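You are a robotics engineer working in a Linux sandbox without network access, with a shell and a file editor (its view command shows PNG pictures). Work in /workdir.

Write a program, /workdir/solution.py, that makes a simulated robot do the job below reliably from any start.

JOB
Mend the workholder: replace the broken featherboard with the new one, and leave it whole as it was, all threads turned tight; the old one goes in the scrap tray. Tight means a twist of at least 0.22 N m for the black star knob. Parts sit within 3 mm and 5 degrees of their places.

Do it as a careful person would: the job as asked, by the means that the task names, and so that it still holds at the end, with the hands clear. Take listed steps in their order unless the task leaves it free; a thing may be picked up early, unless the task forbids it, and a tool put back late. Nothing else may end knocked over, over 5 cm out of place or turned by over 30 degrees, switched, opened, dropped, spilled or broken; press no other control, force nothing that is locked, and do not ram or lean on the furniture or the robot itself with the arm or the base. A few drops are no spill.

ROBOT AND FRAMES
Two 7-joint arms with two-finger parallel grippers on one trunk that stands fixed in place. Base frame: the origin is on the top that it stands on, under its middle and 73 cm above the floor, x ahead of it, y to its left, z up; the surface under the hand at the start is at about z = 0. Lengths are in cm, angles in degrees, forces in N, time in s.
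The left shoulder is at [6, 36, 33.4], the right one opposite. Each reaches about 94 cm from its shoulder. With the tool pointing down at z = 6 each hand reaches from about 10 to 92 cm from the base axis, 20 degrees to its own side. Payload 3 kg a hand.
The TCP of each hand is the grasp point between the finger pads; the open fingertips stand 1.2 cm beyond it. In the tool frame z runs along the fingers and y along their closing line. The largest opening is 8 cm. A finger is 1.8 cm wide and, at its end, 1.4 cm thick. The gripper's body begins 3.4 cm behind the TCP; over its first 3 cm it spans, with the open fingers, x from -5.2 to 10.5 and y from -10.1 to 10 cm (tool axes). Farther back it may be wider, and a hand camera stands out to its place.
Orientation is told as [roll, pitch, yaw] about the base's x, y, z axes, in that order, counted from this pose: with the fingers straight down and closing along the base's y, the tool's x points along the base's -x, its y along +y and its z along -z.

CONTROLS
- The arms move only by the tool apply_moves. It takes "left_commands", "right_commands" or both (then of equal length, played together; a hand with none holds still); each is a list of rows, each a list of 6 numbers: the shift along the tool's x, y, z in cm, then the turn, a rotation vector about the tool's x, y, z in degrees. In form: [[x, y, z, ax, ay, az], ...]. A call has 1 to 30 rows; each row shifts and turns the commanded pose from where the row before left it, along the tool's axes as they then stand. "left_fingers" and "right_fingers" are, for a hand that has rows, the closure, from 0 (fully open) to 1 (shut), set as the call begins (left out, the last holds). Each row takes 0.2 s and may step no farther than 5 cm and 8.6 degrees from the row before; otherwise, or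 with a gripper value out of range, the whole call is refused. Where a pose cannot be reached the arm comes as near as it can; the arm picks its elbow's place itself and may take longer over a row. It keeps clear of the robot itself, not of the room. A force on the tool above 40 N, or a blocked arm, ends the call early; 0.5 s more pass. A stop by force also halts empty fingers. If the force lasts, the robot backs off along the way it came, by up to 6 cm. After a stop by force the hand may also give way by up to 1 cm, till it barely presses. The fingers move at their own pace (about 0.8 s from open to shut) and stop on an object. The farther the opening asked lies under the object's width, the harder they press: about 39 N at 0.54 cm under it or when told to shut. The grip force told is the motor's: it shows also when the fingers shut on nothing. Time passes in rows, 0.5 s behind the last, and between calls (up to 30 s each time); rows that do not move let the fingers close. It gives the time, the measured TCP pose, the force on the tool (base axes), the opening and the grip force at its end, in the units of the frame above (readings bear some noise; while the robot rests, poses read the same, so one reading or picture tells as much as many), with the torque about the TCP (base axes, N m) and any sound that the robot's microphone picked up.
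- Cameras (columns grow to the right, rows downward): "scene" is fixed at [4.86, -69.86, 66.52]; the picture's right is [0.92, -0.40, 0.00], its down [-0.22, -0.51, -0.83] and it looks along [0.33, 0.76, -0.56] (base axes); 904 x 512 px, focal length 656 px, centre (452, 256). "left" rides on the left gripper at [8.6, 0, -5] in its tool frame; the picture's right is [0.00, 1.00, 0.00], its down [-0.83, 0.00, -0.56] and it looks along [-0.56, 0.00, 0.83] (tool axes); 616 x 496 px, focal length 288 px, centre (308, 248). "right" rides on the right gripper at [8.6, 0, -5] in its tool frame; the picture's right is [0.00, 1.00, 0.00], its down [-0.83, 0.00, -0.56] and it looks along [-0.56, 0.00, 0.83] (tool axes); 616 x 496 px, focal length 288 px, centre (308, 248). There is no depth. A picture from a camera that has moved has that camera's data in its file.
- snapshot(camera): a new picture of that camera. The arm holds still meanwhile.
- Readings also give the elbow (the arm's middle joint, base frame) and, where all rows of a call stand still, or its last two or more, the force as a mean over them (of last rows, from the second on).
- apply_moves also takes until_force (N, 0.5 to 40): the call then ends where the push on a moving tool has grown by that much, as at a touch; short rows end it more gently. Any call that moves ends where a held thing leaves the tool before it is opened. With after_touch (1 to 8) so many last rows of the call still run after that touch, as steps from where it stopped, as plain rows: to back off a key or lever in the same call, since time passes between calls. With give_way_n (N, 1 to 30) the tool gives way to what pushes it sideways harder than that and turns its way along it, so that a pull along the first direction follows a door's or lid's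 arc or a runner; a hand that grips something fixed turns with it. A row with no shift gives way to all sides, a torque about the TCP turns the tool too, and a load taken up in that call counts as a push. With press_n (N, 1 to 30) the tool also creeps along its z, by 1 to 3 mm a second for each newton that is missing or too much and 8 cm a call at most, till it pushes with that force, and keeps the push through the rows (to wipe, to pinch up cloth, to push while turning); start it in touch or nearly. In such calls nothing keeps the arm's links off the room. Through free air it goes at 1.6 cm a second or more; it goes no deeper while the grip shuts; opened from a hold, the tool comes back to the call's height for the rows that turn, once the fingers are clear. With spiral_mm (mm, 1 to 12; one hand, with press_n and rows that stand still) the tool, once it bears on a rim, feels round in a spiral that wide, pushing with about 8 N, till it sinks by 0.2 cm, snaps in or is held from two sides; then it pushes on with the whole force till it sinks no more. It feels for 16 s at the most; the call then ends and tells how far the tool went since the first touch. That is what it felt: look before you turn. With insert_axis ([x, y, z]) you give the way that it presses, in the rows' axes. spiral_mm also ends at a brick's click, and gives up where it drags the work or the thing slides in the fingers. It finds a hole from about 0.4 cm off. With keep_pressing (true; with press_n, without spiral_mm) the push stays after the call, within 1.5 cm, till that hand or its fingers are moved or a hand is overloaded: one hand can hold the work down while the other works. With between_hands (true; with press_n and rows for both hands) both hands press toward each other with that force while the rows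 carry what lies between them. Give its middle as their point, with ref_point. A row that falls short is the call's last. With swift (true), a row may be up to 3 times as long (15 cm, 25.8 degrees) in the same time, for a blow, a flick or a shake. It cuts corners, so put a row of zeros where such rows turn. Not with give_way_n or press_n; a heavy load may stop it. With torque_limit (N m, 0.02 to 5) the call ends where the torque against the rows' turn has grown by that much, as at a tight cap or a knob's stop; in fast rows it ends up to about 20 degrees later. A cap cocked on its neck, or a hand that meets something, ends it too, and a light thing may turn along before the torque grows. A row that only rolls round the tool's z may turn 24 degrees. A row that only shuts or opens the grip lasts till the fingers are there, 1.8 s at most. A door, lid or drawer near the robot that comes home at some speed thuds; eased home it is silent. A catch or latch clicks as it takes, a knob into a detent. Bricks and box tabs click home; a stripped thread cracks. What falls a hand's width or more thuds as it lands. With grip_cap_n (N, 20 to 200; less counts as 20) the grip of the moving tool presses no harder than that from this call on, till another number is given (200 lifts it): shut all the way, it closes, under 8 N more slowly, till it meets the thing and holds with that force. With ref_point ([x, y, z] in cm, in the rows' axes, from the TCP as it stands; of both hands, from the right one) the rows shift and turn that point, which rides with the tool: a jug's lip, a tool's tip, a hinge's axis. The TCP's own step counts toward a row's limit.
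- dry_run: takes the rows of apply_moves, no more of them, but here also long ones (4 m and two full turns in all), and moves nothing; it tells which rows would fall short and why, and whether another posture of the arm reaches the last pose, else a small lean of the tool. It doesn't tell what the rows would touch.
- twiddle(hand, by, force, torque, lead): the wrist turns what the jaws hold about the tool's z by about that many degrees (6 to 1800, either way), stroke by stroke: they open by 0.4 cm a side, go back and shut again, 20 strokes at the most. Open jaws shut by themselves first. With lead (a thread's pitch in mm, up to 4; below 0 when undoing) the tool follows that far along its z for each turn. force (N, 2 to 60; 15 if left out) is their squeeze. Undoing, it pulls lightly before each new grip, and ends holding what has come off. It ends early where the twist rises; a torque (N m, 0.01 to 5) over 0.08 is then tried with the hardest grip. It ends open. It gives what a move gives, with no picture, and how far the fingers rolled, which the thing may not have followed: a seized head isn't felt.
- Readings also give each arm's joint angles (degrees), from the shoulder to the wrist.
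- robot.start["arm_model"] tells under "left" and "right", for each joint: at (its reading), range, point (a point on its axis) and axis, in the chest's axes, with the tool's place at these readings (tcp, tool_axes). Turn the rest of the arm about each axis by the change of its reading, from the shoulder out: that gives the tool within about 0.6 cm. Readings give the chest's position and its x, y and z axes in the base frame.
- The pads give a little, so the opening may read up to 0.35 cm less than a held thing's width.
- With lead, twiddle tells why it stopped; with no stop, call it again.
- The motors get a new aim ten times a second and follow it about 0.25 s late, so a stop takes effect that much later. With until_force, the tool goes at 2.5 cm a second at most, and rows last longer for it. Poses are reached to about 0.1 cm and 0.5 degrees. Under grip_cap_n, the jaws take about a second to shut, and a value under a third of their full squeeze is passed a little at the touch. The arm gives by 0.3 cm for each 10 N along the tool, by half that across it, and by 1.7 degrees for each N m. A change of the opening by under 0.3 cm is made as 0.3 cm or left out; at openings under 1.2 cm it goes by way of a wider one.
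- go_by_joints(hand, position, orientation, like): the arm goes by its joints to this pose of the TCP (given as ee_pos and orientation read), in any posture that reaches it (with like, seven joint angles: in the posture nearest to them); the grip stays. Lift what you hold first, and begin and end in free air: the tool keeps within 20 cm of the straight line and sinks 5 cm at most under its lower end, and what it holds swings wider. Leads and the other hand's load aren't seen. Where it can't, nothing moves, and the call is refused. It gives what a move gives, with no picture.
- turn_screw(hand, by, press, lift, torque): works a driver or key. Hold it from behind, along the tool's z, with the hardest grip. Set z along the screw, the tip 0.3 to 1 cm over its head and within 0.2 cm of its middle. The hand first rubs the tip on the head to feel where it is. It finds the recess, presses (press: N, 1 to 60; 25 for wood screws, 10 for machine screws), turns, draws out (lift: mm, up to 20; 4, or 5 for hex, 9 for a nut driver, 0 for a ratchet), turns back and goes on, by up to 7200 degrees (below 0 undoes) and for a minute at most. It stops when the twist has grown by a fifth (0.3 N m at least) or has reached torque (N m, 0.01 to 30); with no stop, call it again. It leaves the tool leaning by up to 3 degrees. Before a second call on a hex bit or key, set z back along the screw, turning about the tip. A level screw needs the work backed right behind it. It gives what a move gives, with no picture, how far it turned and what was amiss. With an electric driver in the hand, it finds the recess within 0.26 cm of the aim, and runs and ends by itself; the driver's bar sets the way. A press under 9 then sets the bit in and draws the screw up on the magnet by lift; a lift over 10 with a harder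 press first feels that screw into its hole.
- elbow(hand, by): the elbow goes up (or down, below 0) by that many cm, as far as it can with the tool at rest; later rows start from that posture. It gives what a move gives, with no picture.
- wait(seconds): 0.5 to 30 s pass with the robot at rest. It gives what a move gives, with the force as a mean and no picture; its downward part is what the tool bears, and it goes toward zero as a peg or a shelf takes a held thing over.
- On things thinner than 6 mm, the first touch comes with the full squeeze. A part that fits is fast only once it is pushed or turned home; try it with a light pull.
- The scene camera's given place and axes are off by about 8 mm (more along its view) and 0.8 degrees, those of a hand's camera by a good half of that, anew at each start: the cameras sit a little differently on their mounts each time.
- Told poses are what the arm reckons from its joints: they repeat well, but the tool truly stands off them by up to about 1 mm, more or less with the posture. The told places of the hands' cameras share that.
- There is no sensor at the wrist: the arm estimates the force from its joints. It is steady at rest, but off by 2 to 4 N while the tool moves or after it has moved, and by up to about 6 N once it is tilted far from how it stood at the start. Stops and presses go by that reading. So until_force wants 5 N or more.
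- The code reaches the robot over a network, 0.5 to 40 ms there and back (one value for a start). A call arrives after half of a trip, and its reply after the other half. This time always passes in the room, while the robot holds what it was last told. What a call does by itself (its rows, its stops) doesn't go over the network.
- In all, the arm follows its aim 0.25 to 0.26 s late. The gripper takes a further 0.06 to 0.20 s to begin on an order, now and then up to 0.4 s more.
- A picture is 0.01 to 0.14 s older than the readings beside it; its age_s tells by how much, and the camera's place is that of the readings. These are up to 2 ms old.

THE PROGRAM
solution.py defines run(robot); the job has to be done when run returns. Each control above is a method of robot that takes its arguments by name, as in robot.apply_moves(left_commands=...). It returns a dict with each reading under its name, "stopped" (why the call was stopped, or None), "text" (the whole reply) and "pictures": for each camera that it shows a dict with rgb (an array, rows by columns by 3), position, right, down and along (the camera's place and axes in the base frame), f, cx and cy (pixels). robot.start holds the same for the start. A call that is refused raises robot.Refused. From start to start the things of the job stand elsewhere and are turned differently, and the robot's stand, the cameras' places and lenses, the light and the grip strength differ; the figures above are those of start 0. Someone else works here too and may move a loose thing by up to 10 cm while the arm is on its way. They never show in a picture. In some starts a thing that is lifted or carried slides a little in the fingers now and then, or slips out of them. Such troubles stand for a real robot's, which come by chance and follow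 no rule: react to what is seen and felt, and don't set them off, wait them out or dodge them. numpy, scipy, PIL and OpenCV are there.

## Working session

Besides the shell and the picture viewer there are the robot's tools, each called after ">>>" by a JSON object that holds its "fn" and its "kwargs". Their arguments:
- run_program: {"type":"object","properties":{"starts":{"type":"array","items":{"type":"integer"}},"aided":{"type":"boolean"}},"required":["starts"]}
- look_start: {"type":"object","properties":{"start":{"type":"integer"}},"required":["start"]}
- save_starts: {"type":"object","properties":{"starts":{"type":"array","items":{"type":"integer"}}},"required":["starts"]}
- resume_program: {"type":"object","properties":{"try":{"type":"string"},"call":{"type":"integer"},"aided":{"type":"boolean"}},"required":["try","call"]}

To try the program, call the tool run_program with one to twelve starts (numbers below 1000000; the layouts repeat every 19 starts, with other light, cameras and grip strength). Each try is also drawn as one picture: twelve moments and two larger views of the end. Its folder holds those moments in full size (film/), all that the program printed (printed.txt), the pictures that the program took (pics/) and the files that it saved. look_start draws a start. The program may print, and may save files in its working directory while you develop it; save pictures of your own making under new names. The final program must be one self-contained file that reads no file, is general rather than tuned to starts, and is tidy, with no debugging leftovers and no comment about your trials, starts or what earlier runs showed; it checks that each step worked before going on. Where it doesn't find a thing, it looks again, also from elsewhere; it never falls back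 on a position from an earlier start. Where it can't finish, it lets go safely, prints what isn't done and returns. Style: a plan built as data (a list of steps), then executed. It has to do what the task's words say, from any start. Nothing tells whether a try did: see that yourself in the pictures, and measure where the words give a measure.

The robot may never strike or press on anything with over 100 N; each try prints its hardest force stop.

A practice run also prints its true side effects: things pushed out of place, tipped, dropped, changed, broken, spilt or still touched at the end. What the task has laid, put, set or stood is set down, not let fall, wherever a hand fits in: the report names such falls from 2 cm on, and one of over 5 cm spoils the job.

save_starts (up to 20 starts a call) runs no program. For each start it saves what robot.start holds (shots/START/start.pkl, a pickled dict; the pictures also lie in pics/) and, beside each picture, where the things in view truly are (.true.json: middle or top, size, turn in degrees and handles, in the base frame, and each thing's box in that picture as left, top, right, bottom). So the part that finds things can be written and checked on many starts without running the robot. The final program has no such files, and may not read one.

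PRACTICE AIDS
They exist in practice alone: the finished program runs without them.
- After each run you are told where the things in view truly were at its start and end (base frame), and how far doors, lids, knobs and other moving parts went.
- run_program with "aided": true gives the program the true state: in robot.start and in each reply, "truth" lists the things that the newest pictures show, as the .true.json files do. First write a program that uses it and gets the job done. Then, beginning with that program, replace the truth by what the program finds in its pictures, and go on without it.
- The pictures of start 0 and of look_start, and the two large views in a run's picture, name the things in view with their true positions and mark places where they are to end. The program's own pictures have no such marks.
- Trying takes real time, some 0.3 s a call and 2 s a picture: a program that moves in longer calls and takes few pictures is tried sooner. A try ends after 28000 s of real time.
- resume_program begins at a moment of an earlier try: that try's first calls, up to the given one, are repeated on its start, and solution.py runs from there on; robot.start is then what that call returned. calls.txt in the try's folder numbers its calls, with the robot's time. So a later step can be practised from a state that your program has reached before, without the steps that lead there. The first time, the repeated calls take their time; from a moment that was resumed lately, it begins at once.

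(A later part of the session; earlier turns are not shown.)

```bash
        """The hold to take the part with, and the places to put it down at on the way, if that is needed."""
        tipped = lean(part.frame)
        if tipped > LEVEL and not part.on_studs and not (target == "tray" and tipped > 180 - LEVEL):
            return self.righting(part)
        holds, places = self.holds(part, part.frame, part.on_studs), self.places(part, target)
        cost, hold = self.direct(part, holds, target, places)
        if target == "table" or cost < 7:
            return hold, None

        def by_way_of(frame):
            first = self.direct(part, holds[:6], "table", [(0.0, frame)])[0]
            return first if first >= NO_WAY else first + self.direct(
                part, self.holds(part, frame, False, 1.5), target, places)[0]

        rest = part.kind.rests[int(tipped > 90)]
        longer, stopover = cheapest(self.places(part, "table", rest)[:2800:23], by_way_of)
        if longer + 3 < cost:
            return self.direct(part, holds[:6], "table", [(0.0, stopover)])[1], [(0.0, stopover)]
        return hold, None

    def righting(self, part):
        """The hold and the places on the table that leave a toppled part most nearly upright."""
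        tools = np.array([pose(pitch=pitch, roll=roll) @ DOWN for pitch, roll in grid(span(50, 2.5), span(40, 5))])
        body = placed_at_each(tools, BODY)[..., 2].min(1)
        options = []
        for hold in self.holds(part, part.frame, False, 12):
            frames = tools @ hold.grasp
            underside = placed_at_each(frames, part.kind.shape.edges[::3, 0])[..., 2].min(1)
            fingers = placed_at_each(tools, finger_points(part.width(hold.grasp) + 1.2))[..., 2].min(1)
            floor = np.minimum(underside, fingers)
            left = lean(frames) if 180 in part.kind.rolls else 90 - np.abs(90 - lean(frames))
            costs = 0.3 * left + 0.1 * (180 - lean(tools)) + 2 * np.maximum(2 + floor - body, 0)
            costs += NO_WAY * ((body < floor + 0.5) | (fingers < underside - 0.6) | (lean(tools) < 127))
            best = costs.argmin()
            options.append((hold.cost + costs[best], (hold, shifted(frames[best], z=-floor[best]))))
        for _, (hold, rest) in by_cost(options)[:12]:
            places = self.places(part, "table", shifted(rest, *-rest[:2, 3]))
            if self.berth(hold.arm, part, hold.grasp, "table", places)[1] is not None:
                return hold, places
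        return None, None

    def viewpoint(self, arm, thing, wish):
        """A pose near the wished one from which the hand's camera sees the thing well: (cost, pose)."""
        hiding = self.blocks(thing, workholder=thing is not self.plate)
        blocks = self.blocks() + self.robot_blocks(arm)
        points = thing.kind.shape.points(thing.frame)
        points = points[points[:, 2] > points[:, 2].mean() - 0.01][::3]
        aside = (0, 5, -5, 10, -10, 17, -17)
        moves = grid(aside, aside, (0, 6, 14), (0, 40, -40, 90, -90, 180))
        costs = 0.1 * np.linalg.norm(moves[:, :3], axis=1) + 0.01 * np.abs(moves[:, 3])
        options = ((costs[i], shifted(turned(wish, wish[:3, 3], moves[i, 3]), *moves[i, :3]))
                   for i in np.argsort(costs))

        def extra(tool):
            cost = self.hindrance(arm, tool, arm.opening, blocks)
            return cost if cost >= NO_WAY else cost + 10 * max(0, 0.75 - arm.share_in_sight(tool, points, hiding))

        return cheapest(options, extra)

    def path(self, arm, goal):
        """Poses that lead up, round the shoulder at the lowest clear height, and down to the goal."""
        blocks = self.blocks() + self.robot_blocks(arm)
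        points = np.vstack([BODY, finger_points(arm.opening)])
        if arm.part:
            points = np.vstack([points, arm.part.kind.shape.points(arm.grasp)])
        stride = 3.0 if arm.part else 4.0
        wanted = min(min(clearance(placed(tool, points), blocks) for tool in (arm.aim, goal)) - 0.1, 1.5)
        options = []
        for height in (0, HOVER, 17, 22, 30, 38):
            start, end = (shifted(tool, z=max(height - tool[2, 3], 0)) for tool in (arm.aim, goal))
            middle = arm.sweep(start, end, stride)
            gap = min(clearance(placed(tool, points), blocks) for tool in middle)
            rise, fall = (line_to(a, b, stride) if a[2, 3] != b[2, 3] else []
                          for a, b in ((arm.aim, start), (end, goal)))
            options.append((max(wanted - gap, 0) + 0.001 * height, rise + middle + fall))
            if gap >= wanted:
                break
        return by_cost(options)[0][1]
EOF
rm dev/src/d_job.py
cat > dev/src/e_job.py <<'EOF'


# ---------------------------------------------------------------- doing the job

FOUND = 0.55     # the rating from which a thing counts as seen
STROKE = 240.0   # the turn of one stroke on a knob
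TIGHT = 0.5      # N m asked for at the wrist, well above the least that counts as tight
ATTEMPTS = 8


class Job:
    """The steps of the plan, and the moves that they are made of."""

    def __init__(self, robot):
        self.robot = robot
        self.arms = [Arm(robot, side) for side in ("left", "right")]
        self.scene = Scene(self.arms)
        self.setbacks = 0   # how often the present step has failed

    # ---- moving about

    @staticmethod
    def lookout(arm, swing=0.0, roll=0.0, tilt=22.0):
        """A pose high over the table in front of the arm's base."""
        bearing = arm.home_bearing - arm.sense * swing
        return arm.tool_at(36, bearing, 56, roll, *placed(pose(yaw=bearing), (0, tilt, 0))[:2])

    def move(self, arm, goal):
        stopped = arm.follow(self.scene.path(arm, goal))
        self.check_grip(arm)
        if stopped or not arm.settle():
            arm.balked.append(goal[:2, 3])
            raise Trouble(f"the {arm.side} hand did not arrive")

    def rest(self, arm):
        if np.linalg.norm(step_between(arm.aim, self.lookout(arm))) > 3:
            arm.glide(shifted(arm.aim, z=max(32 - arm.aim[2, 3], 1)), 4.0)
            self.move(arm, self.lookout(arm))
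        if arm.twisted:
            arm.untwist()

    def travel(self, arm, goal):
        """Takes a hand through free air, with the other one out of the way."""
        for other in self.arms:
            if other is not arm:
                self.rest(other)
        self.move(arm, goal)
        arm.raise_elbow()

    def steer(self, arm, goal, stride=2.0):
        """Goes straight to a pose where nothing is expected to be in the way."""
        stopped = arm.glide(goal, stride)
        self.check_grip(arm)
        if stopped:
            raise Trouble(f"the {arm.side} hand was stopped")

    def feel(self, arm, goal, stride, force):
        """Goes straight to a pose, ready to stop at a touch; tells whether there was one."""
        stopped = arm.glide(goal, stride, until_force=force)
        self.check_grip(arm)
        return bool(stopped)

    def lift(self, arm):
        self.steer(arm, hovering(arm.aim), 1.2 if arm.part else 2.5)

    def check_grip(self, arm):
        """Notes a part that has left the fingers as lying right under them."""
        part = arm.part
        if part and ("left the tool" in (arm.reply["stopped"] or "") or arm.opening < arm.pinch - 0.8):
            frame = arm.tool @ arm.grasp
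            frame = pose(*frame[:2, 3], 0, heading(frame[:, 0]))
            ground = Ground(self.scene.blocks(), frame[:3, 3], 15)
            part.frame, arm.part = shifted(frame, z=ground.lift_for(part.kind.shape.points(frame))), None
            raise Trouble(f"the {part.name} left the fingers")

    # ---- looking

    def view_of(self, arm, thing, wish):
        """A view of a thing from near the wished pose, or None if the arm can get none."""
        viewpoint = self.scene.viewpoint(arm, thing, wish)[1]
        if viewpoint is None:
            return None
        self.travel(arm, viewpoint)
        return arm.look(self.scene.screens(thing))

    @staticmethod
    def over(arm, thing, height, turn=0.0):
        """The pose of a hand right over a thing, turned from the middle of its range."""
        radius, bearing = arm.joint_like(pose(*thing.middle) @ DOWN)[:2]
        return arm.tool_at(radius, bearing, height, MIDDLE_ROLL + turn)

    def find_on_studs(self, views, part, height):
        """The part's best pose on its studs, and its rating; near the given height it is taken to be there."""
        seat, spin = self.scene.seat(part), span(30, 5) * (part.kind is KNOB)
        guesses = around(seat, [0], [0], np.arange(0, STUD_TOP - seat[2, 3] + 0.2, 0.2), [0], [0], np.unique(spin))
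        tilt = 3 * (part.kind.size > 5)
        frame, score = search(views, part.kind, guesses, (0.12, 0.12, 0.12, 0, 0, spin.max() / 10),
                              (0.1, 0.1, 0.5, tilt, tilt, 1 + spin.max() / 10))
        if abs(frame[2, 3] - height) < 0.5:
            frame = pose(*seat[:2, 3], height, heading((frame if part.kind is KNOB else seat)[:, 0]))
        return frame, score * (apart(frame, seat) < 0.6)

    def sight(self, arm, thing, wish):
        """Looks at a thing from near the wished pose, and tells whether it is still where it was."""
        view, before = self.view_of(arm, thing, wish), thing.frame
        if view is None:
            raise Trouble(f"no view of the {thing.name}")
        if thing.on_studs:
            frame, score = self.find_on_studs([view], thing, before[2, 3])
        else:
            spin = (span(30, 5) if thing.kind is KNOB else span(3, 1.5)) * (thing.kind is not WASHER)
            guesses = around(before, span(1.2, 0.3), span(1.2, 0.3), [0], [0], [0], np.unique(spin))
            swing = 5 * (thing.kind is not WASHER)
            frame, score = search([view], thing.kind, guesses, (0.2, 0.2, 0, 0, 0, swing / 2.5), (1, 1, 0, 0, 0, swing))
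            moved, better = lying_about([view], thing.kind, before[:3, 3], 13)
            if better > score + 0.07 and apart(moved, frame) > 0.5:
                frame, score = moved, better
        if score < FOUND:
            self.hunt(thing)
            return False
        thing.frame = frame
        return apart(frame, before) < 2 and abs(frame[2, 3] - before[2, 3]) < 0.3

    def look_round(self, part, radius):
        """Looks from three sides for a part that may lie anyhow; tells whether it was found."""
        def wishes(arm):
            return [self.over(arm, part, 24, turn) @ pose(5) for turn in (-100, 0, 100)]

        arm = min(self.arms, key=lambda arm: 5 * (not arm.calibrated) + self.scene.viewpoint(
            arm, part, wishes(arm)[1])[0])
        self.attune(arm)
        part.on_studs = False
        views = [view for view in (self.view_of(arm, part, wish) for wish in wishes(arm)) if view]
        if not views:
            return False
        ground = Ground(self.scene.blocks(part), part.middle, radius + part.kind.size)
        frame, score = fallen(views, part.kind, ground, part.middle, radius)
        if apart(part.frame, self.scene.plate.frame) < radius + 10:
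            threaded, as_good = self.find_on_studs(views, part, part.seat[2, 3])
            if as_good > max(score - 0.08, FOUND):
                frame, score, part.on_studs = threaded, as_good, True
        if score > FOUND:
            part.frame = frame
        return score > FOUND

    def hunt(self, thing):
        """Looks for a thing that is not at its place: round about first, then all over the table."""
        if not isinstance(thing, Part):
            self.survey([thing])
        elif not self.look_round(thing, 15):
            self.survey([thing], thing.kind.rests)
            if not self.look_round(thing, 6):
                raise Trouble(f"the {thing.name} is not found")

    def survey(self, things=None, rests=(np.eye(4),)):
        """Finds things from high above, from more and more places."""
        scene = self.scene
        missing = list(things or (scene.plate, scene.leaflet, scene.tray, scene.parts["new featherboard"]))
        views = []
        for swing, roll, tilt in ((0, 0, 22), (35, 0, 22), (0, 70, 5), (0, -70, 5), (0, 0, 0), (35, -70, 5)):
            for arm in [arm for arm in self.arms if arm.part] or self.arms:
                self.travel(arm, self.lookout(arm, swing, roll, tilt))
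                views.append(arm.look())
            for thing in list(missing):
                for view in views:
                    view.veil(view.own + scene.screens(thing))
                found = [lying_about([view], thing.kind, np.array([40.0, 0, 0]), 85, rests) for view in views[-2:]]
                frames = np.array([frame for frame, _ in found])
                scores = rating(views, thing.kind, frames, 0.8) * [score > FOUND for _, score in found]
                if scores.max() > 0.65:
                    scene.locate(thing, frames[scores.argmax()])
                    missing.remove(thing)
                elif thing is scene.plate:
                    break
            if not missing:
                return
        if missing != [scene.leaflet]:
            raise Trouble(f"the {missing[0].name} is nowhere to be seen")

    def calibrate(self, arm, thing):
        """Measures how the camera sits on the hand, and with that the thing, from views all round it."""
        whole = thing is self.scene.plate and self.scene.in_place(self.scene.parts["orange featherboard"])
        kind = ASSEMBLY if whole else thing.kind
        views, alone = [], []
        for turn, aside in ((90, 7), (90, -7), (0, 0), (-90, -7), (-90, 7)):
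            view = self.view_of(arm, thing, self.over(arm, thing, 19, turn) @ pose(-2, aside))
            if view:
                guesses = around(thing.frame, span(2, 0.5), span(2, 0.5), span(1.8, 0.6), [0], [0], [0])
                frame, score = search([view], kind, guesses, (0.3, 0.3, 0.4, 0.6, 0.6, 1.5), (1, 1, 1, 1, 1, 2), False)
                if score > FOUND:
                    views.append(view)
                    alone.append(frame)
        if len(views) < 4:
            raise Trouble(f"too few good views of the {thing.name}")
        frame = thing.frame @ twists(np.mean([step_between(thing.frame, one) for one in alone], 0) * (1, 1, 0, 0, 0, 1))
        mount = twists(np.mean([step_between(view.camera, frame @ inverse(one) @ view.camera)
                                for view, one in zip(views, alone)], 0))
        for view in views:
            view.camera = view.camera @ mount
        for reaches in ((8, 6, 4, 3, 2), (2, 2, 2)):
            self.scene.locate(thing, frame)
            for view in views:
                view.veil(view.own + self.scene.blocks(thing))
            frame, correction = refine(views, kind.shape, frame, (1, 1, 0, 0, 0, 3), reaches,
                                       (0.6, 0.6, 1, 0.7, 0.7, 0.7))
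            mount = mount @ correction
        if min(edge_match([view], kind, frame[None])[0] for view in views) < FOUND:
            raise Trouble(f"the views of the {thing.name} do not agree")
        self.scene.locate(thing, frame)
        arm.mount, arm.calibrated = arm.mount @ mount, True
        if thing is self.scene.plate:
            self.scene.measurer = arm

    def remeasure(self, arm, view):
        """Corrects the workholder's place by a view that shows enough of it."""
        plate = self.scene.plate
        if view and view.share_seen(PLATE, plate.frame) > 0.15:
            self.scene.locate(plate, refine([view], PLATE.shape, plate.frame, (0.2, 0.2, 0, 0, 0, 0.3), (5, 3, 2, 2))[0])
            self.scene.measurer = arm

    def attune(self, arm, for_studs=False):
        """Makes an arm ready for fine work, by the workholder or else by a long part in its reach."""
        scene = self.scene
        if not arm.calibrated:
            things = [scene.plate] + [part for part in scene.parts.values()
                                      if not part.on_studs and part.kind.size > 5 and lean(part.frame) < LEVEL]
            thing = min(things, key=lambda thing: max(abs(arm.joint_like(thing.frame @ DOWN)[0] - 46), 22))
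            if thing is not scene.plate:
                view = self.view_of(arm, thing, self.over(arm, thing, 30))
                frame, score = lying_about([view], thing.kind, thing.frame[:3, 3], 13) if view else (None, 0)
                thing.frame = frame if score > FOUND else thing.frame
            self.calibrate(arm, thing)
        if for_studs and arm is not scene.measurer:
            self.remeasure(arm, self.view_of(arm, scene.plate, self.over(arm, scene.plate, 17)))

    def look_in_hand(self, arm):
        """Measures how the held part sits in the fingers, and the workholder if that lies below."""
        view, kind = arm.look(with_part=False), arm.part.kind
        camera, view.camera = view.camera, inverse(view.tool) @ view.camera
        best = (0.0, None)
        for slide, swing in ((1.25, 9 * (kind.size > 5)), (3.0, 45)):
            guesses = around(arm.grasp, span(slide, 0.25), [0], np.arange(-0.5, slide, 0.25), [0], span(swing, 3), [0])
            tilt = min(swing, 1)
            grasp, score = search([view], kind, guesses, (0.15, 0.05, 0.15, 0.5 * tilt, 2 * tilt, 0.5),
                                  (0.5, 0.1, 0.5, tilt, 4 * tilt, 1), coloured=False)
            best = (score, grasp) if score > best[0] + 0.08 else best
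            if best[0] > 0.62:
                break
        if best[0] < 0.45:
            raise Trouble(f"the {arm.part.name} does not sit in the fingers as it should")
        arm.grasp, view.camera = best[1], camera
        if apart(view.tool, self.scene.plate.frame) < 8:
            self.remeasure(arm, view.veil(arm.in_the_way(view.tool) + self.scene.blocks(self.scene.plate)))

    # ---- taking and putting

    def approach(self, part, target):
        """Puts open fingers round a part, ready for the way to its target; gives the arm and any stopover."""
        for _ in range(5):
            hold, stopover = self.scene.route(part, target)
            if hold is None:
                raise Trouble(f"no way to take the {part.name} to the {target}")
            arm = hold.arm
            self.attune(arm, part.on_studs or (target == "studs" and not stopover))
            if lean(part.frame) > LEVEL or self.sight(arm, part, hovering(part.frame @ inverse(hold.grasp))):
                break
        else:
            raise Trouble(f"the {part.name} is not where it was")
        tool = part.frame @ inverse(hold.grasp)
        if part.on_studs:
            tool[2, 3] = max(tool[2, 3], LOWEST_OVER_STUDS)
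        points = part.kind.shape.points(inverse(tool) @ part.frame)
        near = tool @ pose(z=min(points[np.abs(points[:, 0]) < 1.5, 2].min() - 2.0, -0.5))
        arm.fingers(part.width(hold.grasp) + 1.7)
        self.travel(arm, hovering(near))
        self.steer(arm, near, 1.5)
        if self.feel(arm, tool, 0.4, 9) and np.linalg.norm((arm.tool - tool)[:3, 3]) > 0.35:
            raise Trouble(f"something is in the way of the {part.name}")
        return arm, stopover

    @staticmethod
    def grip(arm, part):
        width = part.width(inverse(arm.aim) @ part.frame)
        arm.fingers(0)
        arm.pinch = arm.opening
        if not width - 0.6 < arm.pinch < width + 0.4:
            raise Trouble(f"the fingers did not get the {part.name}")

    def take(self, part, target):
        """Picks a part up for the way to its target; gives the arm and any stopover."""
        arm, stopover = self.approach(part, target)
        if part.on_studs and part.kind is KNOB:
            self.unscrew(arm, part)
        else:
            self.grip(arm, part)
        from_studs, part.on_studs = part.on_studs, False
        arm.part, arm.grasp = part, inverse(arm.tool) @ part.frame
        if from_studs and self.feel(arm, hovering(arm.aim), 0.5, 25):
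            raise Trouble(f"the {part.name} does not come off the studs")
        if not from_studs:
            self.lift(arm)
        return arm, stopover

    def let_go(self, arm, gap=1.2):
        part, arm.part = arm.part, None
        part.frame = arm.tool @ arm.grasp
        arm.fingers(arm.opening + gap)
        self.lift(arm)

    def bring_over(self, arm, target, places):
        """Carries the held part to above the best of the places, and looks how it is held; gives that place."""
        for measured in (False, True):
            place = self.scene.berth(arm, arm.part, arm.grasp, target, places)[1]
            if place is None:
                raise Trouble(f"the {arm.part.name} cannot go to the {target} as it is held")
            if not measured or np.linalg.norm(step_between(hovering(place @ inverse(arm.grasp)), arm.aim)) > 6:
                self.travel(arm, hovering(place @ inverse(arm.grasp)))
            if not measured:
                plate = self.scene.plate.frame
                self.look_in_hand(arm)
                drift = self.scene.plate.frame @ inverse(plate) if target == "studs" else np.eye(4)
                places = by_cost((cost + np.abs(frame - place).sum(), drift @ frame) for cost, frame in places)
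        return place

    def set_down(self, arm, target, places):
        """Lowers the held part on to one of the places till it touches, and lets go."""
        part = arm.part
        place = self.bring_over(arm, target, places)
        tool = place @ inverse(arm.grasp)
        self.steer(arm, hovering(tool))
        self.steer(arm, shifted(tool, z=3.5), 1.5)
        blocked = self.feel(arm, shifted(tool, z=0.8), 0.5, 9) and arm.tool[2, 3] > tool[2, 3] + 1.1
        if blocked or not self.feel(arm, shifted(tool, z=-1.0), 0.2, 6):
            self.scene.clutter.append(block(circle(3, *place[:2, 3], 8), 0, 9))
            raise Trouble(f"the {part.name} did not come to rest where it should")
        self.let_go(arm, 0.7 if target == "tray" else 1.2)
        part.frame = place
        if LEVEL < lean(place) < 180 - LEVEL:
            self.hunt(part)

    def slide_on(self, arm):
        """Lowers the held part over the studs; a knob only on to the stud's tip."""
        part = arm.part
        place = self.bring_over(arm, "studs", self.scene.places(part, "studs"))
        seat = place @ inverse(arm.grasp)
        tip = shifted(seat, z=STUD_TOP - place[2, 3])
        self.steer(arm, hovering(tip))
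        self.steer(arm, shifted(tip, z=0.9), 0.8)
        drift = 0.7 * (arm.aim - arm.tool)[:2, 3]
        self.feel(arm, shifted(tip, *drift, 0.4), 0.2, 8)
        self.feel(arm, shifted(arm.aim, z=-1.2), 0.15, 8)
        sunk = tip[2, 3] - arm.tool[2, 3]
        if (sunk < -0.05 or self.setbacks % 2) if part.kind is KNOB else sunk < 0.5:
            arm.press(8, spiral_mm=4)
            self.check_grip(arm)
        if part.kind is KNOB:
            return
        if arm.tool[2, 3] > tip[2, 3] - 0.5:
            raise Trouble(f"the {part.name} did not go over the studs")
        depth = max(seat[2, 3] - 0.2, LOWEST_OVER_STUDS)
        if arm.tool[2, 3] > depth + 0.3:
            self.feel(arm, shifted(arm.aim, z=depth - arm.aim[2, 3]), 0.4, 14)
        if arm.tool[2, 3] > max(seat[2, 3] + 0.8, 5.1):
            arm.press(10, give_way_n=3)

    # ---- the knobs

    def wind(self, arm, knob, yaw, per_row=24.0, threaded=True, press=None, **options):
        """Turns the hand about the knob's stud, following its thread; gives why it stopped."""
        start, count = arm.aim, max(int(np.ceil(abs(yaw) / per_row - 1e-6)), 1)
        axis = self.scene.seat(knob)[:3, 3]
        lead = PITCH / 360 * threaded
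        path = [turned(start, axis, turn, turn * lead) for turn in np.linspace(0, yaw, count + 1)[1:]]
        stopped = arm.press(press, path) if press else arm.follow(path, **options)
        if threaded:
            done = yaw if not stopped else yaw / 2 + wrapped(heading(arm.tool[:, 0]) - heading(start[:, 0]) - yaw / 2)
            knob.frame = turned(knob.frame, axis, done, done * lead)
        return stopped

    @staticmethod
    def turn_left(arm, way):
        """The yaw that is left to the end of a stroke, anticlockwise (way 1) or clockwise (way -1)."""
        return arm.sense * (MIDDLE_ROLL - arm.read("joint angles")[6]) + way * STROKE / 2

    def regrip(self, arm, knob, way):
        """Lets go of a knob on its stud, turns back, and takes it again across its flats."""
        arm.fingers(5.2)
        yaw = heading(-arm.aim[:, 0])
        yaw += wrapped(heading(knob.frame[:, 0]) - yaw, 60)
        back = -way * 60 * np.floor(-way * self.turn_left(arm, -way) / 60 + 0.4)
        centred = pose(*knob.frame[:3, 3], yaw) @ pose(z=knob.hold) @ DOWN
        if arm.follow(line_to(arm.aim, centred, 1.0) + line_to(centred, centred @ pose(yaw=-back / 2), 1.0, 24)
                      + line_to(centred @ pose(yaw=-back / 2), centred @ pose(yaw=-back), 1.0, 24)):
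            raise Trouble(f"the hand is not free round the {knob.name}")
        self.grip(arm, knob)
        knob.frame = pose(*knob.frame[:3, 3], heading(arm.aim[:, 0]))

    def on_thread(self, arm):
        """Pulls lightly at the held knob, and tells whether the thread holds it."""
        start, height = arm.aim, arm.tool[2, 3]
        if self.feel(arm, shifted(start, z=0.7), 0.15, 8) and arm.tool[2, 3] < height + 0.3:
            arm.glide(start)
            return True
        return False

    def unscrew(self, arm, knob):
        for _ in range(16):
            self.regrip(arm, knob, 1)
            if self.wind(arm, knob, self.turn_left(arm, 1)):
                raise Trouble(f"the {knob.name} is stuck")
            if knob.frame[2, 3] > STUD_TOP - 0.45:
                grasp = inverse(arm.tool) @ knob.frame
                if not self.on_thread(arm):
                    knob.frame = arm.tool @ grasp
                    return
        raise Trouble(f"the {knob.name} does not come off")

    def start_thread(self, arm, knob):
        """Turns the held knob back on the stud's tip, then on till the thread has taken it."""
        self.wind(arm, knob, self.turn_left(arm, 1), 8, threaded=False)
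        self.wind(arm, knob, self.turn_left(arm, -1), 8, threaded=False, press=5)
        self.check_grip(arm)
        if not self.on_thread(arm):
            raise Trouble(f"the thread did not take the {knob.name}")
        knob.frame = pose(*self.scene.seat(knob)[:2, 3], STUD_TOP - 0.22, heading((arm.tool @ arm.grasp)[:, 0]))
        arm.part, knob.on_studs = None, True

    def screw_down(self, arm, knob):
        """Runs a started knob down its stud till it bears on the washer."""
        for _ in range(16):
            self.regrip(arm, knob, -1)
            near = knob.frame[2, 3] < knob.seat[2, 3] + 0.3 or self.setbacks
            if self.wind(arm, knob, self.turn_left(arm, -1), 10 if near else 24, torque_limit=0.35 if near else 0.6):
                return
            knob.frame[2, 3] = max(knob.frame[2, 3], knob.seat[2, 3])
        raise Trouble(f"the {knob.name} does not come to bear")

    def twist_tight(self, arm, knob):
        for _ in range(4):
            self.regrip(arm, knob, -1)
            stopped = arm.call("twiddle", by=480, force=30, lead=10 * PITCH, torque=TIGHT)
            if "rose to the torque" in stopped:
                arm.fingers(5.2)
                self.lift(arm)
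                return
            knob.frame = pose(*knob.frame[:2, 3], max(arm.tool[2, 3] - knob.hold, knob.seat[2, 3]),
                              heading(arm.tool[:, 0]))
        raise Trouble(f"the {knob.name} does not get tight")

    # ---- the steps

    def measure_workholder(self):
        scene = self.scene
        holds = [scene.holds(part, part.frame, True) for part in scene.parts.values() if part.on_studs]
        costs = [sum(min([hold.cost for hold in some if hold.arm is arm], default=NO_WAY) for some in holds)
                 for arm in self.arms]
        self.calibrate(self.arms[int(np.argmin(costs))], scene.plate)

    def carry(self, part, target):
        """Gets a part into a hand that can take it to its target, by way of the table if need be; gives the arm."""
        for _ in range(6):
            for arm in self.arms:
                if arm.part is part:
                    return arm
            arm, stopover = self.take(part, target)
            if stopover:
                self.set_down(arm, "table", stopover)
        raise Trouble(f"the {part.name} does not get to the {target}")

    def put_aside(self, part):
        self.set_down(self.carry(part, "table"), "table", self.scene.places(part, "table"))

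    def scrap(self, part):
        scene = self.scene
        if any(arm.part for arm in self.arms) or not scene.in_tray(part):
            arm = self.carry(part, "tray")
            self.sight(arm, scene.tray, pose(*scene.tray.frame[:2, 3], 18, heading(scene.tray.frame[:, 0])) @ DOWN)
            self.set_down(arm, "tray", scene.places(part, "tray"))
        arm = min(self.arms, key=lambda arm: 20 * (not arm.calibrated) + apart(arm.aim, part.frame))
        if not self.sight(arm, part, self.over(arm, part, 18)):
            self.sight(arm, scene.tray, self.over(arm, scene.tray, 18))
        if not scene.in_tray(part):
            raise Trouble(f"the {part.name} is not in the tray")

    def fit(self, part):
        if not self.scene.in_place(part):
            arm = self.carry(part, "studs")
            self.slide_on(arm)
            self.let_go(arm)
            part.frame, part.on_studs = self.scene.seat(part), True
            self.sight(arm, part, arm.aim)
        if not self.scene.in_place(part):
            raise Trouble(f"the {part.name} is not in its place")

    def screw_on(self, knob):
        if knob.on_studs:
            arm = self.approach(knob, "studs")[0]
        else:
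            arm = self.carry(knob, "studs")
            self.slide_on(arm)
            self.start_thread(arm, knob)
        self.screw_down(arm, knob)
        self.twist_tight(arm, knob)
        knob.frame = self.scene.seat(knob)
        self.sight(arm, knob, arm.aim)
        if not self.scene.in_place(knob):
            raise Trouble(f"the {knob.name} is not in its place")

    def empty_hands(self):
        for arm in self.arms:
            if arm.part and self.setbacks < 3:
                self.set_down(arm, "table", self.scene.places(arm.part, "table"))
            elif arm.part:
                self.feel(arm, shifted(arm.aim, z=-arm.aim[2, 3]), 0.5, 8)
                self.let_go(arm)

    def withdraw(self):
        for arm in self.arms:
            self.rest(arm)

    def recover(self, part=None):
        """Brings the hands up into free air, and finds out what has become of the part."""
        for arm in self.arms:
            if arm.aim[2, 3] > HOVER - 0.5:
                continue
            if not arm.part:
                arm.fingers(arm.opening + 1.2)
                self.lift(arm)
            elif self.feel(arm, hovering(arm.aim), 0.4, 25):
                self.let_go(arm)
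        holder = next((arm for arm in self.arms if arm.part), None)
        if part and holder and self.setbacks % 3 == 0:
            self.empty_hands()
        elif part and not holder:
            for arm in self.arms:
                if arm.twisted:
                    self.rest(arm)
            self.hunt(part)

    def attempt(self, action, *names):
        """Does a step, trying again after trouble; gives the last trouble if it never worked."""
        parts = [self.scene.parts[name] for name in names]
        for self.setbacks in range(ATTEMPTS):
            try:
                if self.setbacks:
                    self.recover(*parts)
                getattr(self, action)(*parts)
                return None
            except (Trouble, self.robot.Refused) as error:
                trouble = error
        return trouble


PLAN = [
    ("survey",),
    ("measure_workholder",),
    ("put_aside", "rear knob"),
    ("put_aside", "front knob"),
    ("put_aside", "rear washer"),
    ("put_aside", "front washer"),
    ("put_aside", "orange featherboard"),
    ("put_aside", "spacer"),
    ("scrap", "broken featherboard"),
    ("fit", "new featherboard"),
    ("fit", "spacer"),
    ("fit", "orange featherboard"),
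    ("fit", "front washer"),
    ("fit", "rear washer"),
    ("screw_on", "front knob"),
    ("screw_on", "rear knob"),
    ("withdraw",),
]


def run(robot):
    job = Job(robot)
    for number, step in enumerate(PLAN):
        trouble = job.attempt(*step)
        if trouble:
            job.attempt("empty_hands")
            job.attempt("withdraw")
            print(f"Stopped: {trouble}. Not done:", "; ".join(" ".join(rest) for rest in PLAN[number:]))
            return
    print("The workholder is mended.")
EOF
python3 - <<'EOF'
p='/workdir/dev/harness.py'; s=open(p).read()
s=s.replace('getattr(t, "seated", None)','t.on_studs')
s=s.replace('''_trace(Scene, "route", lambda s, a, r: (r[0] and (r[0][0].side, _fr(inverse(r[0][1]) @ DOWN)), _fr(r[1])))''','''_trace(Scene, "route", lambda s, a, r: (r[0] and (r[0].arm.side, round(r[0].cost, 1), _fr(inverse(r[0].grasp) @ DOWN)), r[1] and _fr(r[1][0][1])))
_trace(Job, "remeasure", lambda s, a, r: _fr(s.scene.plate.frame))
_trace(Job, "look_round", lambda s, a, r: (r, a[0].on_studs, _fr(a[0].frame)))''')
s=s.replace('round(lean(F), 1)','round(float(lean(F)), 1)').replace('round(lean(DOWN @ a[0].grasp), 1)','round(float(lean(DOWN @ a[0].grasp)), 1)')
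s=s.replace('''            r = getattr(s._r, name)(**kw); _n[0] += 1
''','''            try: r = getattr(s._r, name)(**kw)
            except s.Refused as e: _say("!! REFUSED", name, e); raise
            _n[0] += 1
''')
s=s.replace('''(len(v) if "commands" in k else _r(v))''','''(len(v) if "commands" in k else _r(v))''')
s=s.replace('''for _m in ("take", "set_down", "slide_on", "unscrew", "start_thread", "screw_down", "twist_tight", "put_aside", "scrap", "fit", "screw_on", "measure_workholder", "recover"):
    if hasattr(Job, _m): _trace(Job, _m)''','''for _m in ("take", "set_down", "slide_on", "unscrew", "start_thread", "screw_down", "twist_tight", "put_aside", "scrap", "fit", "screw_on", "measure_workholder", "recover", "withdraw", "empty_hands"):
    _trace(Job, _m, None)''')
s=s.replace('''if name != "attempt": _say(''','''if name != "attempt" and show: _say(''')
open(p,'w').write(s)
p='/workdir/dev/src/c_arm.py'; s=open(p).read()
print('ok')
EOF
dev/build.sh; python3 -m pyflakes solution.py 2>/dev/null | head
```

```text
ok
1794 solution.py
```

```bash
cd /workdir; ls; ls dev dev/src runs; wc -l solution.py dev/src/*.py; cat dev/build.sh; cat dev/lg.sh
```

```text
dev
layouts.txt
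m.png
m0.png
m1.png
pics
runs
shots
solution.py
start0
dev:
base.py
build.sh
bundle.pkl
bundle.py
colstat.py
data.py
e1.py
e2.py
e3.py
e4.py
e5.py
e6.py
e7.py
harness.py
lg.sh
lib.py
mont.py
mount0.pkl
mount1.pkl
mount11.pkl
mount2.pkl
mount3.pkl
mount4.pkl
mount6.pkl
mount9.pkl
ortho.py
rect.py
src
src_v1
t1.py
t2.py
t3.py
t4.py
t5.py
t6.py

dev/src:
a_geometry.py
b_vision.py
c_arm.py
d_scene.py
e_job.py

runs:
002_start0
003_start0
004_start0
005_start0
006_start0
007_start0
007_start1
007_start11
007_start13
007_start2
007_start3
007_start4
007_start5
007_start6
007_start7
007_start8
007_start9
008_start0
009_start0
009_start14
009_start17
009_start6
010_start0
010_start1
010_start4
010_start7
  1794 solution.py
   327 dev/src/a_geometry.py
   300 dev/src/b_vision.py
   202 dev/src/c_arm.py
   308 dev/src/d_scene.py
   584 dev/src/e_job.py
  3515 total
#!/bin/sh
cd /workdir
if [ "$1" = final ]; then cat dev/src/[a-z]_*.py > solution.py; else cat dev/src/[a-z]_*.py dev/harness.py > solution.py; fi
python3 -c "import ast;ast.parse(open('solution.py').read())" && wc -l solution.py
#!/bin/bash
# lg.sh RUN FROM TO : compact log between call numbers
awk -v a=$2 -v b=$3 '{ if (match($0,/^ +#[0-9]+/)) { n=substr($0,RSTART,RLENGTH); gsub(/[ #]/,"",n); c=n+0 } if (c>=a && c<=b) print }' /workdir/runs/$1/log.txt | sed -E "s/^ +//; s/apply_m //; s/'commands': //; s/[{}',]//g; s/\.0([] ])/\1/g; s/ q \[[^]]*\]/${Q:+&}/; s/STOP stopped in row ([0-9]+) \([a-z]+ hand\):/STOP r\1/; s/the force on the tool changed by as much.*/touch/; s/until_force/uf/; s/ cpu [0-9.]+//; s/ Mz -?0\.[0-2][0-9]?//; s/featherboard/fb/g" | cut -c1-${W:-170}
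```

```bash
cd /workdir; cat dev/src/a_geometry.py
```

```text
"""Mend the workholder: swap the broken featherboard for the new one.

Lengths are in cm, angles in degrees and forces in N. A pose is a 4 x 4 matrix.
A part's own frame lies on its underside, midway between its holes, with x toward
the feathers. The workholder's frame lies on the table, midway between the studs.
"""
import itertools
from dataclasses import dataclass
from functools import cached_property

import cv2
import numpy as np
from scipy.spatial.transform import Rotation


# ---------------------------------------------------------------- geometry

def pose(x=0.0, y=0.0, z=0.0, yaw=0.0, pitch=0.0, roll=0.0):
    result = np.eye(4)
    result[:3, :3] = Rotation.from_euler("xyz", (roll, pitch, yaw), degrees=True).as_matrix()
    result[:3, 3] = x, y, z
    return result


def twists(steps):
    """Poses from rows of a shift and a rotation vector."""
    steps = np.asarray(steps, float)
    result = np.tile(np.eye(4), steps.shape[:-1] + (1, 1))
    result[..., :3, :3] = Rotation.from_rotvec(steps[..., 3:], degrees=True).as_matrix()
    result[..., :3, 3] = steps[..., :3]
    return result


def step_between(start, end):
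    """The shift and the rotation vector that lead from start to end, in start's axes."""
    step = inverse(start) @ end
    return np.r_[step[:3, 3], Rotation.from_matrix(step[:3, :3]).as_rotvec(degrees=True)]


def inverse(frame):
    return np.linalg.inv(frame)


def placed(frame, points):
    return np.asarray(points) @ frame[:3, :3].T + frame[:3, 3]


def shifted(frame, x=0.0, y=0.0, z=0.0):
    return pose(x, y, z) @ frame


def turned(frame, pivot, yaw, z=0.0):
    """A pose turned about the upright line through pivot, and raised."""
    return pose(*pivot[:2], z, yaw) @ pose(*-np.asarray(pivot[:2])) @ frame


def placed_at_each(frames, points):
    return points @ frames[:, :3, :3].transpose(0, 2, 1) + frames[:, None, :3, 3]


def grid(*ranges):
    return np.array(list(itertools.product(*ranges)), float)


def span(reach, step):
    return np.arange(-reach, reach + step / 2, step)


def disc(centre, radius, step):
    """Points on the table within radius of centre."""
    x, y = np.meshgrid(span(radius, step), span(radius, step))
    inside = np.hypot(x, y) <= radius + 1e-6
    return at_height(np.c_[x[inside], y[inside]] + centre[:2], 0)


def unit(vectors):
    return vectors / np.linalg.norm(vectors, axis=-1, keepdims=True)


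def heading(vector):
    return float(np.degrees(np.arctan2(vector[1], vector[0])))


def wrapped(angle, period=360.0):
    return (angle + period / 2) % period - period / 2


def lean(frame):
    """The angle between a frame's z and straight up."""
    return np.degrees(np.arccos(np.clip(frame[..., 2, 2], -1, 1)))


def apart(first, second):
    """The level distance between two poses."""
    return float(np.linalg.norm(first[:2, 3] - second[:2, 3]))


def rectangle(x0, x1, y0, y1):
    return np.array([(x0, y0), (x1, y0), (x1, y1), (x0, y1)], float)


def circle(radius, x=0.0, y=0.0, count=24, ripple=0.0):
    """A round outline, or with a ripple a six-pointed star."""
    angle = np.arange(count) * 2 * np.pi / count
    reach = radius + ripple * np.cos(6 * angle)
    return np.c_[x + reach * np.cos(angle), y + reach * np.sin(angle)]


def along_outline(outline, spacing):
    """Points, tangents and outward normals round an anticlockwise outline."""
    points, tangents = [], []
    for start, end in zip(outline, np.roll(outline, -1, axis=0)):
        count = int(np.ceil(np.linalg.norm(end - start) / spacing))
        points.extend(start + (end - start) * (i + 0.5) / count for i in range(count))
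        tangents.extend([unit(end - start)] * count)
    tangents = np.array(tangents)
    return np.array(points), tangents, tangents[:, ::-1] * (1, -1)


def at_height(points, z):
    return np.c_[points, np.full(len(points), float(z))]


def block(outline, low, high):
    """A convex prism as rows (normal, offset); inside, normal . point + offset < 0."""
    points, _, normals = along_outline(outline, 1e9)
    sides = np.c_[at_height(normals, 0), -(normals * points).sum(1)]
    return np.vstack([sides, (0, 0, 1, -high), (0, 0, -1, low)])


def blocks_at(frame, blocks):
    back = inverse(frame)
    return [planes @ back for planes in blocks]


def clearance(points, blocks):
    """How far each set of points keeps outside the blocks; below 0 it cuts into one."""
    gap = np.inf
    for planes in blocks:
        gap = np.minimum(gap, (points @ planes[:, :3].T + planes[:, 3]).max(-1).min(-1))
    return gap


def first_hit(rays, blocks):
    """How many times its length each ray from the origin runs before it meets a block."""
    depth = np.full(rays.shape[:-1], 1e4)
    for planes in blocks:
        rate = rays @ planes[:, :3].T + 1e-9
        reach = -planes[:, 3] / rate
        enter = np.where(rate < 0, reach, 0).max(-1)
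        leave = np.where(rate > 0, reach, np.inf).min(-1)
        depth = np.where(leave > np.maximum(enter, 0), np.minimum(depth, enter), depth)
    return depth


class Ground:
    """The height of whatever stands on the table round a centre."""
    CELL = 0.2
    SKY = 1e4

    def __init__(self, blocks, centre, reach):
        self.corner = centre[:2] - reach
        x, y = np.meshgrid(span(reach, self.CELL), span(reach, self.CELL), indexing="ij")
        rays = np.dstack([x, y, np.full(x.shape, -self.SKY)])
        depth = first_hit(rays, blocks_at(inverse(pose(*centre[:2], self.SKY)), blocks))
        self.heights = np.maximum(self.SKY * (1 - depth), 0).astype(np.float32)

    def under(self, points):
        cells = np.clip((points[..., :2] - self.corner) / self.CELL + 0.5, 0, len(self.heights) - 1)
        return self.heights[cells[..., 0].astype(int), cells[..., 1].astype(int)]

    def lift_for(self, points):
        """How far each set of points has to rise to rest on the ground."""
        return (self.under(points) - points[..., 2]).max(-1)


# ---------------------------------------------------------------- shapes

class Shape:
    """What the cameras and the planner know of a rigid thing."""

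    def __init__(self):
        self.edges = np.zeros((0, 4, 3))   # point, tangent, normals of the two faces
        self.skin = np.zeros((0, 2, 3))    # point, normal: where its colour shows
        self.blocks = []

    def line(self, outline, z, up=1, spacing=0.5, walled=False):
        """Adds an edge that runs round an outline on a face, or round the face."""
        points, tangents, normals = along_outline(outline, spacing)
        cap = np.tile((0.0, 0.0, up), (len(points), 1))
        wall = at_height(normals, 0) if walled else cap
        edges = np.stack([at_height(points, z), at_height(tangents, 0), cap, wall], 1)
        self.edges = np.concatenate([self.edges, edges])
        return self

    def paint(self, points, normals):
        skin = np.stack(np.broadcast_arrays(points, np.asarray(normals, float)), 1)
        self.skin = np.concatenate([self.skin, skin])
        return self

    def prism(self, outline, low, high, spacing=0.5, core=None, painted=None):
        """Adds a prism; core is a convex stand-in for its outline, painted its coloured line."""
        self.line(outline, high, 1, spacing, True).line(outline, low, -1, spacing, True)
        self.blocks.append(block(outline if core is None else core, low, high))
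        if painted is not None:
            points, _, _ = along_outline(painted, 4 * spacing)
            self.paint(at_height(points, high), (0, 0, 1)).paint(at_height(points, low), (0, 0, -1))
        return self

    def holes(self, places, radius, low, high):
        for x in places:
            rim = circle(radius, x, count=12)
            self.line(rim, high).line(rim, low, -1)
        return self

    def add(self, other, frame):
        """Takes in another shape, placed at frame."""
        edges, skin = other.edges @ frame[:3, :3].T, other.skin @ frame[:3, :3].T
        edges[:, 0] += frame[:3, 3]
        skin[:, 0] += frame[:3, 3]
        self.edges = np.concatenate([self.edges, edges])
        self.skin = np.concatenate([self.skin, skin])
        self.blocks += blocks_at(frame, other.blocks)
        return self

    def points(self, frame):
        return placed(frame, self.edges[:, 0])


STUDS = (-4.0, 4.0)
STUD_TOP = 8.35
PITCH = 0.125
TRAY_FLOOR = 0.4


def board_shape():
    outline = np.array([(-6.5, -2.7), (10.65, -2.7), (13.35, 2.7), (-6.5, 2.7)])
    shape = Shape().prism(outline, 0, 1.4, painted=rectangle(-5.7, 6.0, -1.7, 1.7))
    return shape.holes(STUDS, 0.45, 0, 1.4)


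def spacer_shape():
    shape = Shape().prism(rectangle(-6, 6, -2, 2), 0, 2, painted=rectangle(-5.3, 5.3, -1.2, 1.2))
    return shape.holes(STUDS, 0.45, 0, 2)


def washer_shape():
    shape = Shape().prism(circle(1.4), 0, 0.8, core=circle(1.45, count=8), painted=circle(1, count=10))
    points, _, normals = along_outline(circle(1.4, count=10), 1)
    return shape.paint(at_height(points, 0.4), at_height(normals, 0)).holes([0], 0.5, 0, 0.8)


def knob_shape():
    star = circle(1.79, count=48, ripple=0.3)
    shape = Shape().prism(star, 1.38, 2.7, core=circle(2.15, count=6), painted=circle(1.2, count=12))
    hub = circle(1.1, count=20)
    shape.line(hub, 0, -1, walled=True).blocks.append(block(circle(1.1, count=8), 0, 1.38))
    points, _, normals = along_outline(circle(1.6, count=10), 2)
    return shape.paint(at_height(points, 2.05), at_height(normals, 0))


def plate_shape():
    shape = Shape().prism(rectangle(-9, 16, -6, 6), 0, 1.8, 0.7, painted=rectangle(-8.3, 15.3, -5.7, 5.4))
    shape.line(rectangle(5.5, 11.55, -5.42, -3.6), 1.8, spacing=0.4)
    for x, y in itertools.product((-7.5, 14.53), (-4.5, 4.5)):
        shape.line(circle(0.4, x, y, 10), 1.8)
    return shape


def tray_shape():
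    shape = Shape().prism(rectangle(-12, 12, -5.5, 5.5), 0, 3, 0.8)
    walls = ((-12, 12, -5.5, -5.2), (-12, 12, 5.2, 5.5), (-12, -11.7, -5.5, 5.5), (11.7, 12, -5.5, 5.5))
    shape.blocks = [block(rectangle(*wall), 0, 3) for wall in walls]
    shape.blocks.append(block(rectangle(-12, 12, -5.5, 5.5), 0, TRAY_FLOOR))
    floor, _, _ = along_outline(rectangle(-10.5, 10.5, -4, 4), 2)
    return shape.paint(at_height(floor, 2), (0, 0, 1))


def leaflet_shape():
    """A card tent, of which only the printed face is matched."""
    face = Shape().line(rectangle(-21, 21, 0, 29.7), 0, spacing=1.5)
    face.paint(grid((-20.4, -10, 0, 10, 20.4), (1, 6, 13, 20, 24), [0]), (0, 0, 1))
    shape = Shape().add(face, pose(0, -9.65, roll=63.2))
    tent = block(np.array([(-9.65, 0), (9.65, 0), (3.75, 26.5)]), -21, 21)
    shape.blocks = blocks_at(pose(yaw=90, roll=90), [tent])
    return shape


@dataclass(eq=False)
class Kind:
    """A sort of thing: its shape, its colour and its symmetry."""
    shape: Shape
    red: tuple              # range of log(red / green)
    blue: tuple             # range of log(blue / green)
    light: tuple            # range of log(brightness / that of the surroundings)
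    period: float = 360.0   # the turn about z that leaves it as it was
    rolls: tuple = (0,)     # the turns about x at which it can lie

    @cached_property
    def size(self):
        """How far it reaches from its origin."""
        return float(np.linalg.norm(self.shape.edges[:, 0, :2], axis=1).max())

    @cached_property
    def middle(self):
        points = self.shape.edges[:, 0]
        return (points.min(0) + points.max(0)) / 2

    @cached_property
    def rests(self):
        """Its poses when it lies on the table in each way that it can."""
        frames = [pose(roll=roll) for roll in self.rolls]
        return [shifted(frame, z=-self.shape.points(frame)[:, 2].min()) for frame in frames]


ANY = (-9.0, 9.0)
BOARD_ROLLS = (0, 180, 90, -90)
PLATE = Kind(plate_shape(), (-0.3, 0.08), (-0.45, -0.1), ANY)
LEAFLET = Kind(leaflet_shape(), (0.0, 0.2), (-0.25, 0.0), (-0.15, 9.0))
TRAY = Kind(tray_shape(), (0.45, 1.6), (-0.45, 0.0), ANY, 180)
NEW_BOARD = Kind(board_shape(), (-0.05, 0.3), (-0.5, -0.05), (0.25, 9.0), 360, BOARD_ROLLS)
OLD_BOARD = Kind(board_shape(), (0.1, 0.33), (-0.33, -0.1), (-9.0, 0.3), 360, BOARD_ROLLS)
ORANGE_BOARD = Kind(board_shape(), (0.5, 1.6), (-1.6, -0.3), ANY, 360, BOARD_ROLLS)
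SPACER = Kind(spacer_shape(), (0.38, 0.75), (-0.55, -0.15), (-9.0, 0.2), 180, (0, 90))
WASHER = Kind(washer_shape(), (0.15, 1.1), (-3.0, -0.6), ANY, 0, (0, 90))
KNOB = Kind(knob_shape(), (-0.05, 0.22), (-0.22, 0.1), (-9.0, -0.15), 60, (0, 60, 90, 180))
ASSEMBLY = Kind(Shape().add(PLATE.shape, pose()).add(ORANGE_BOARD.shape, pose(z=5.2)), ANY, ANY, ANY)
```

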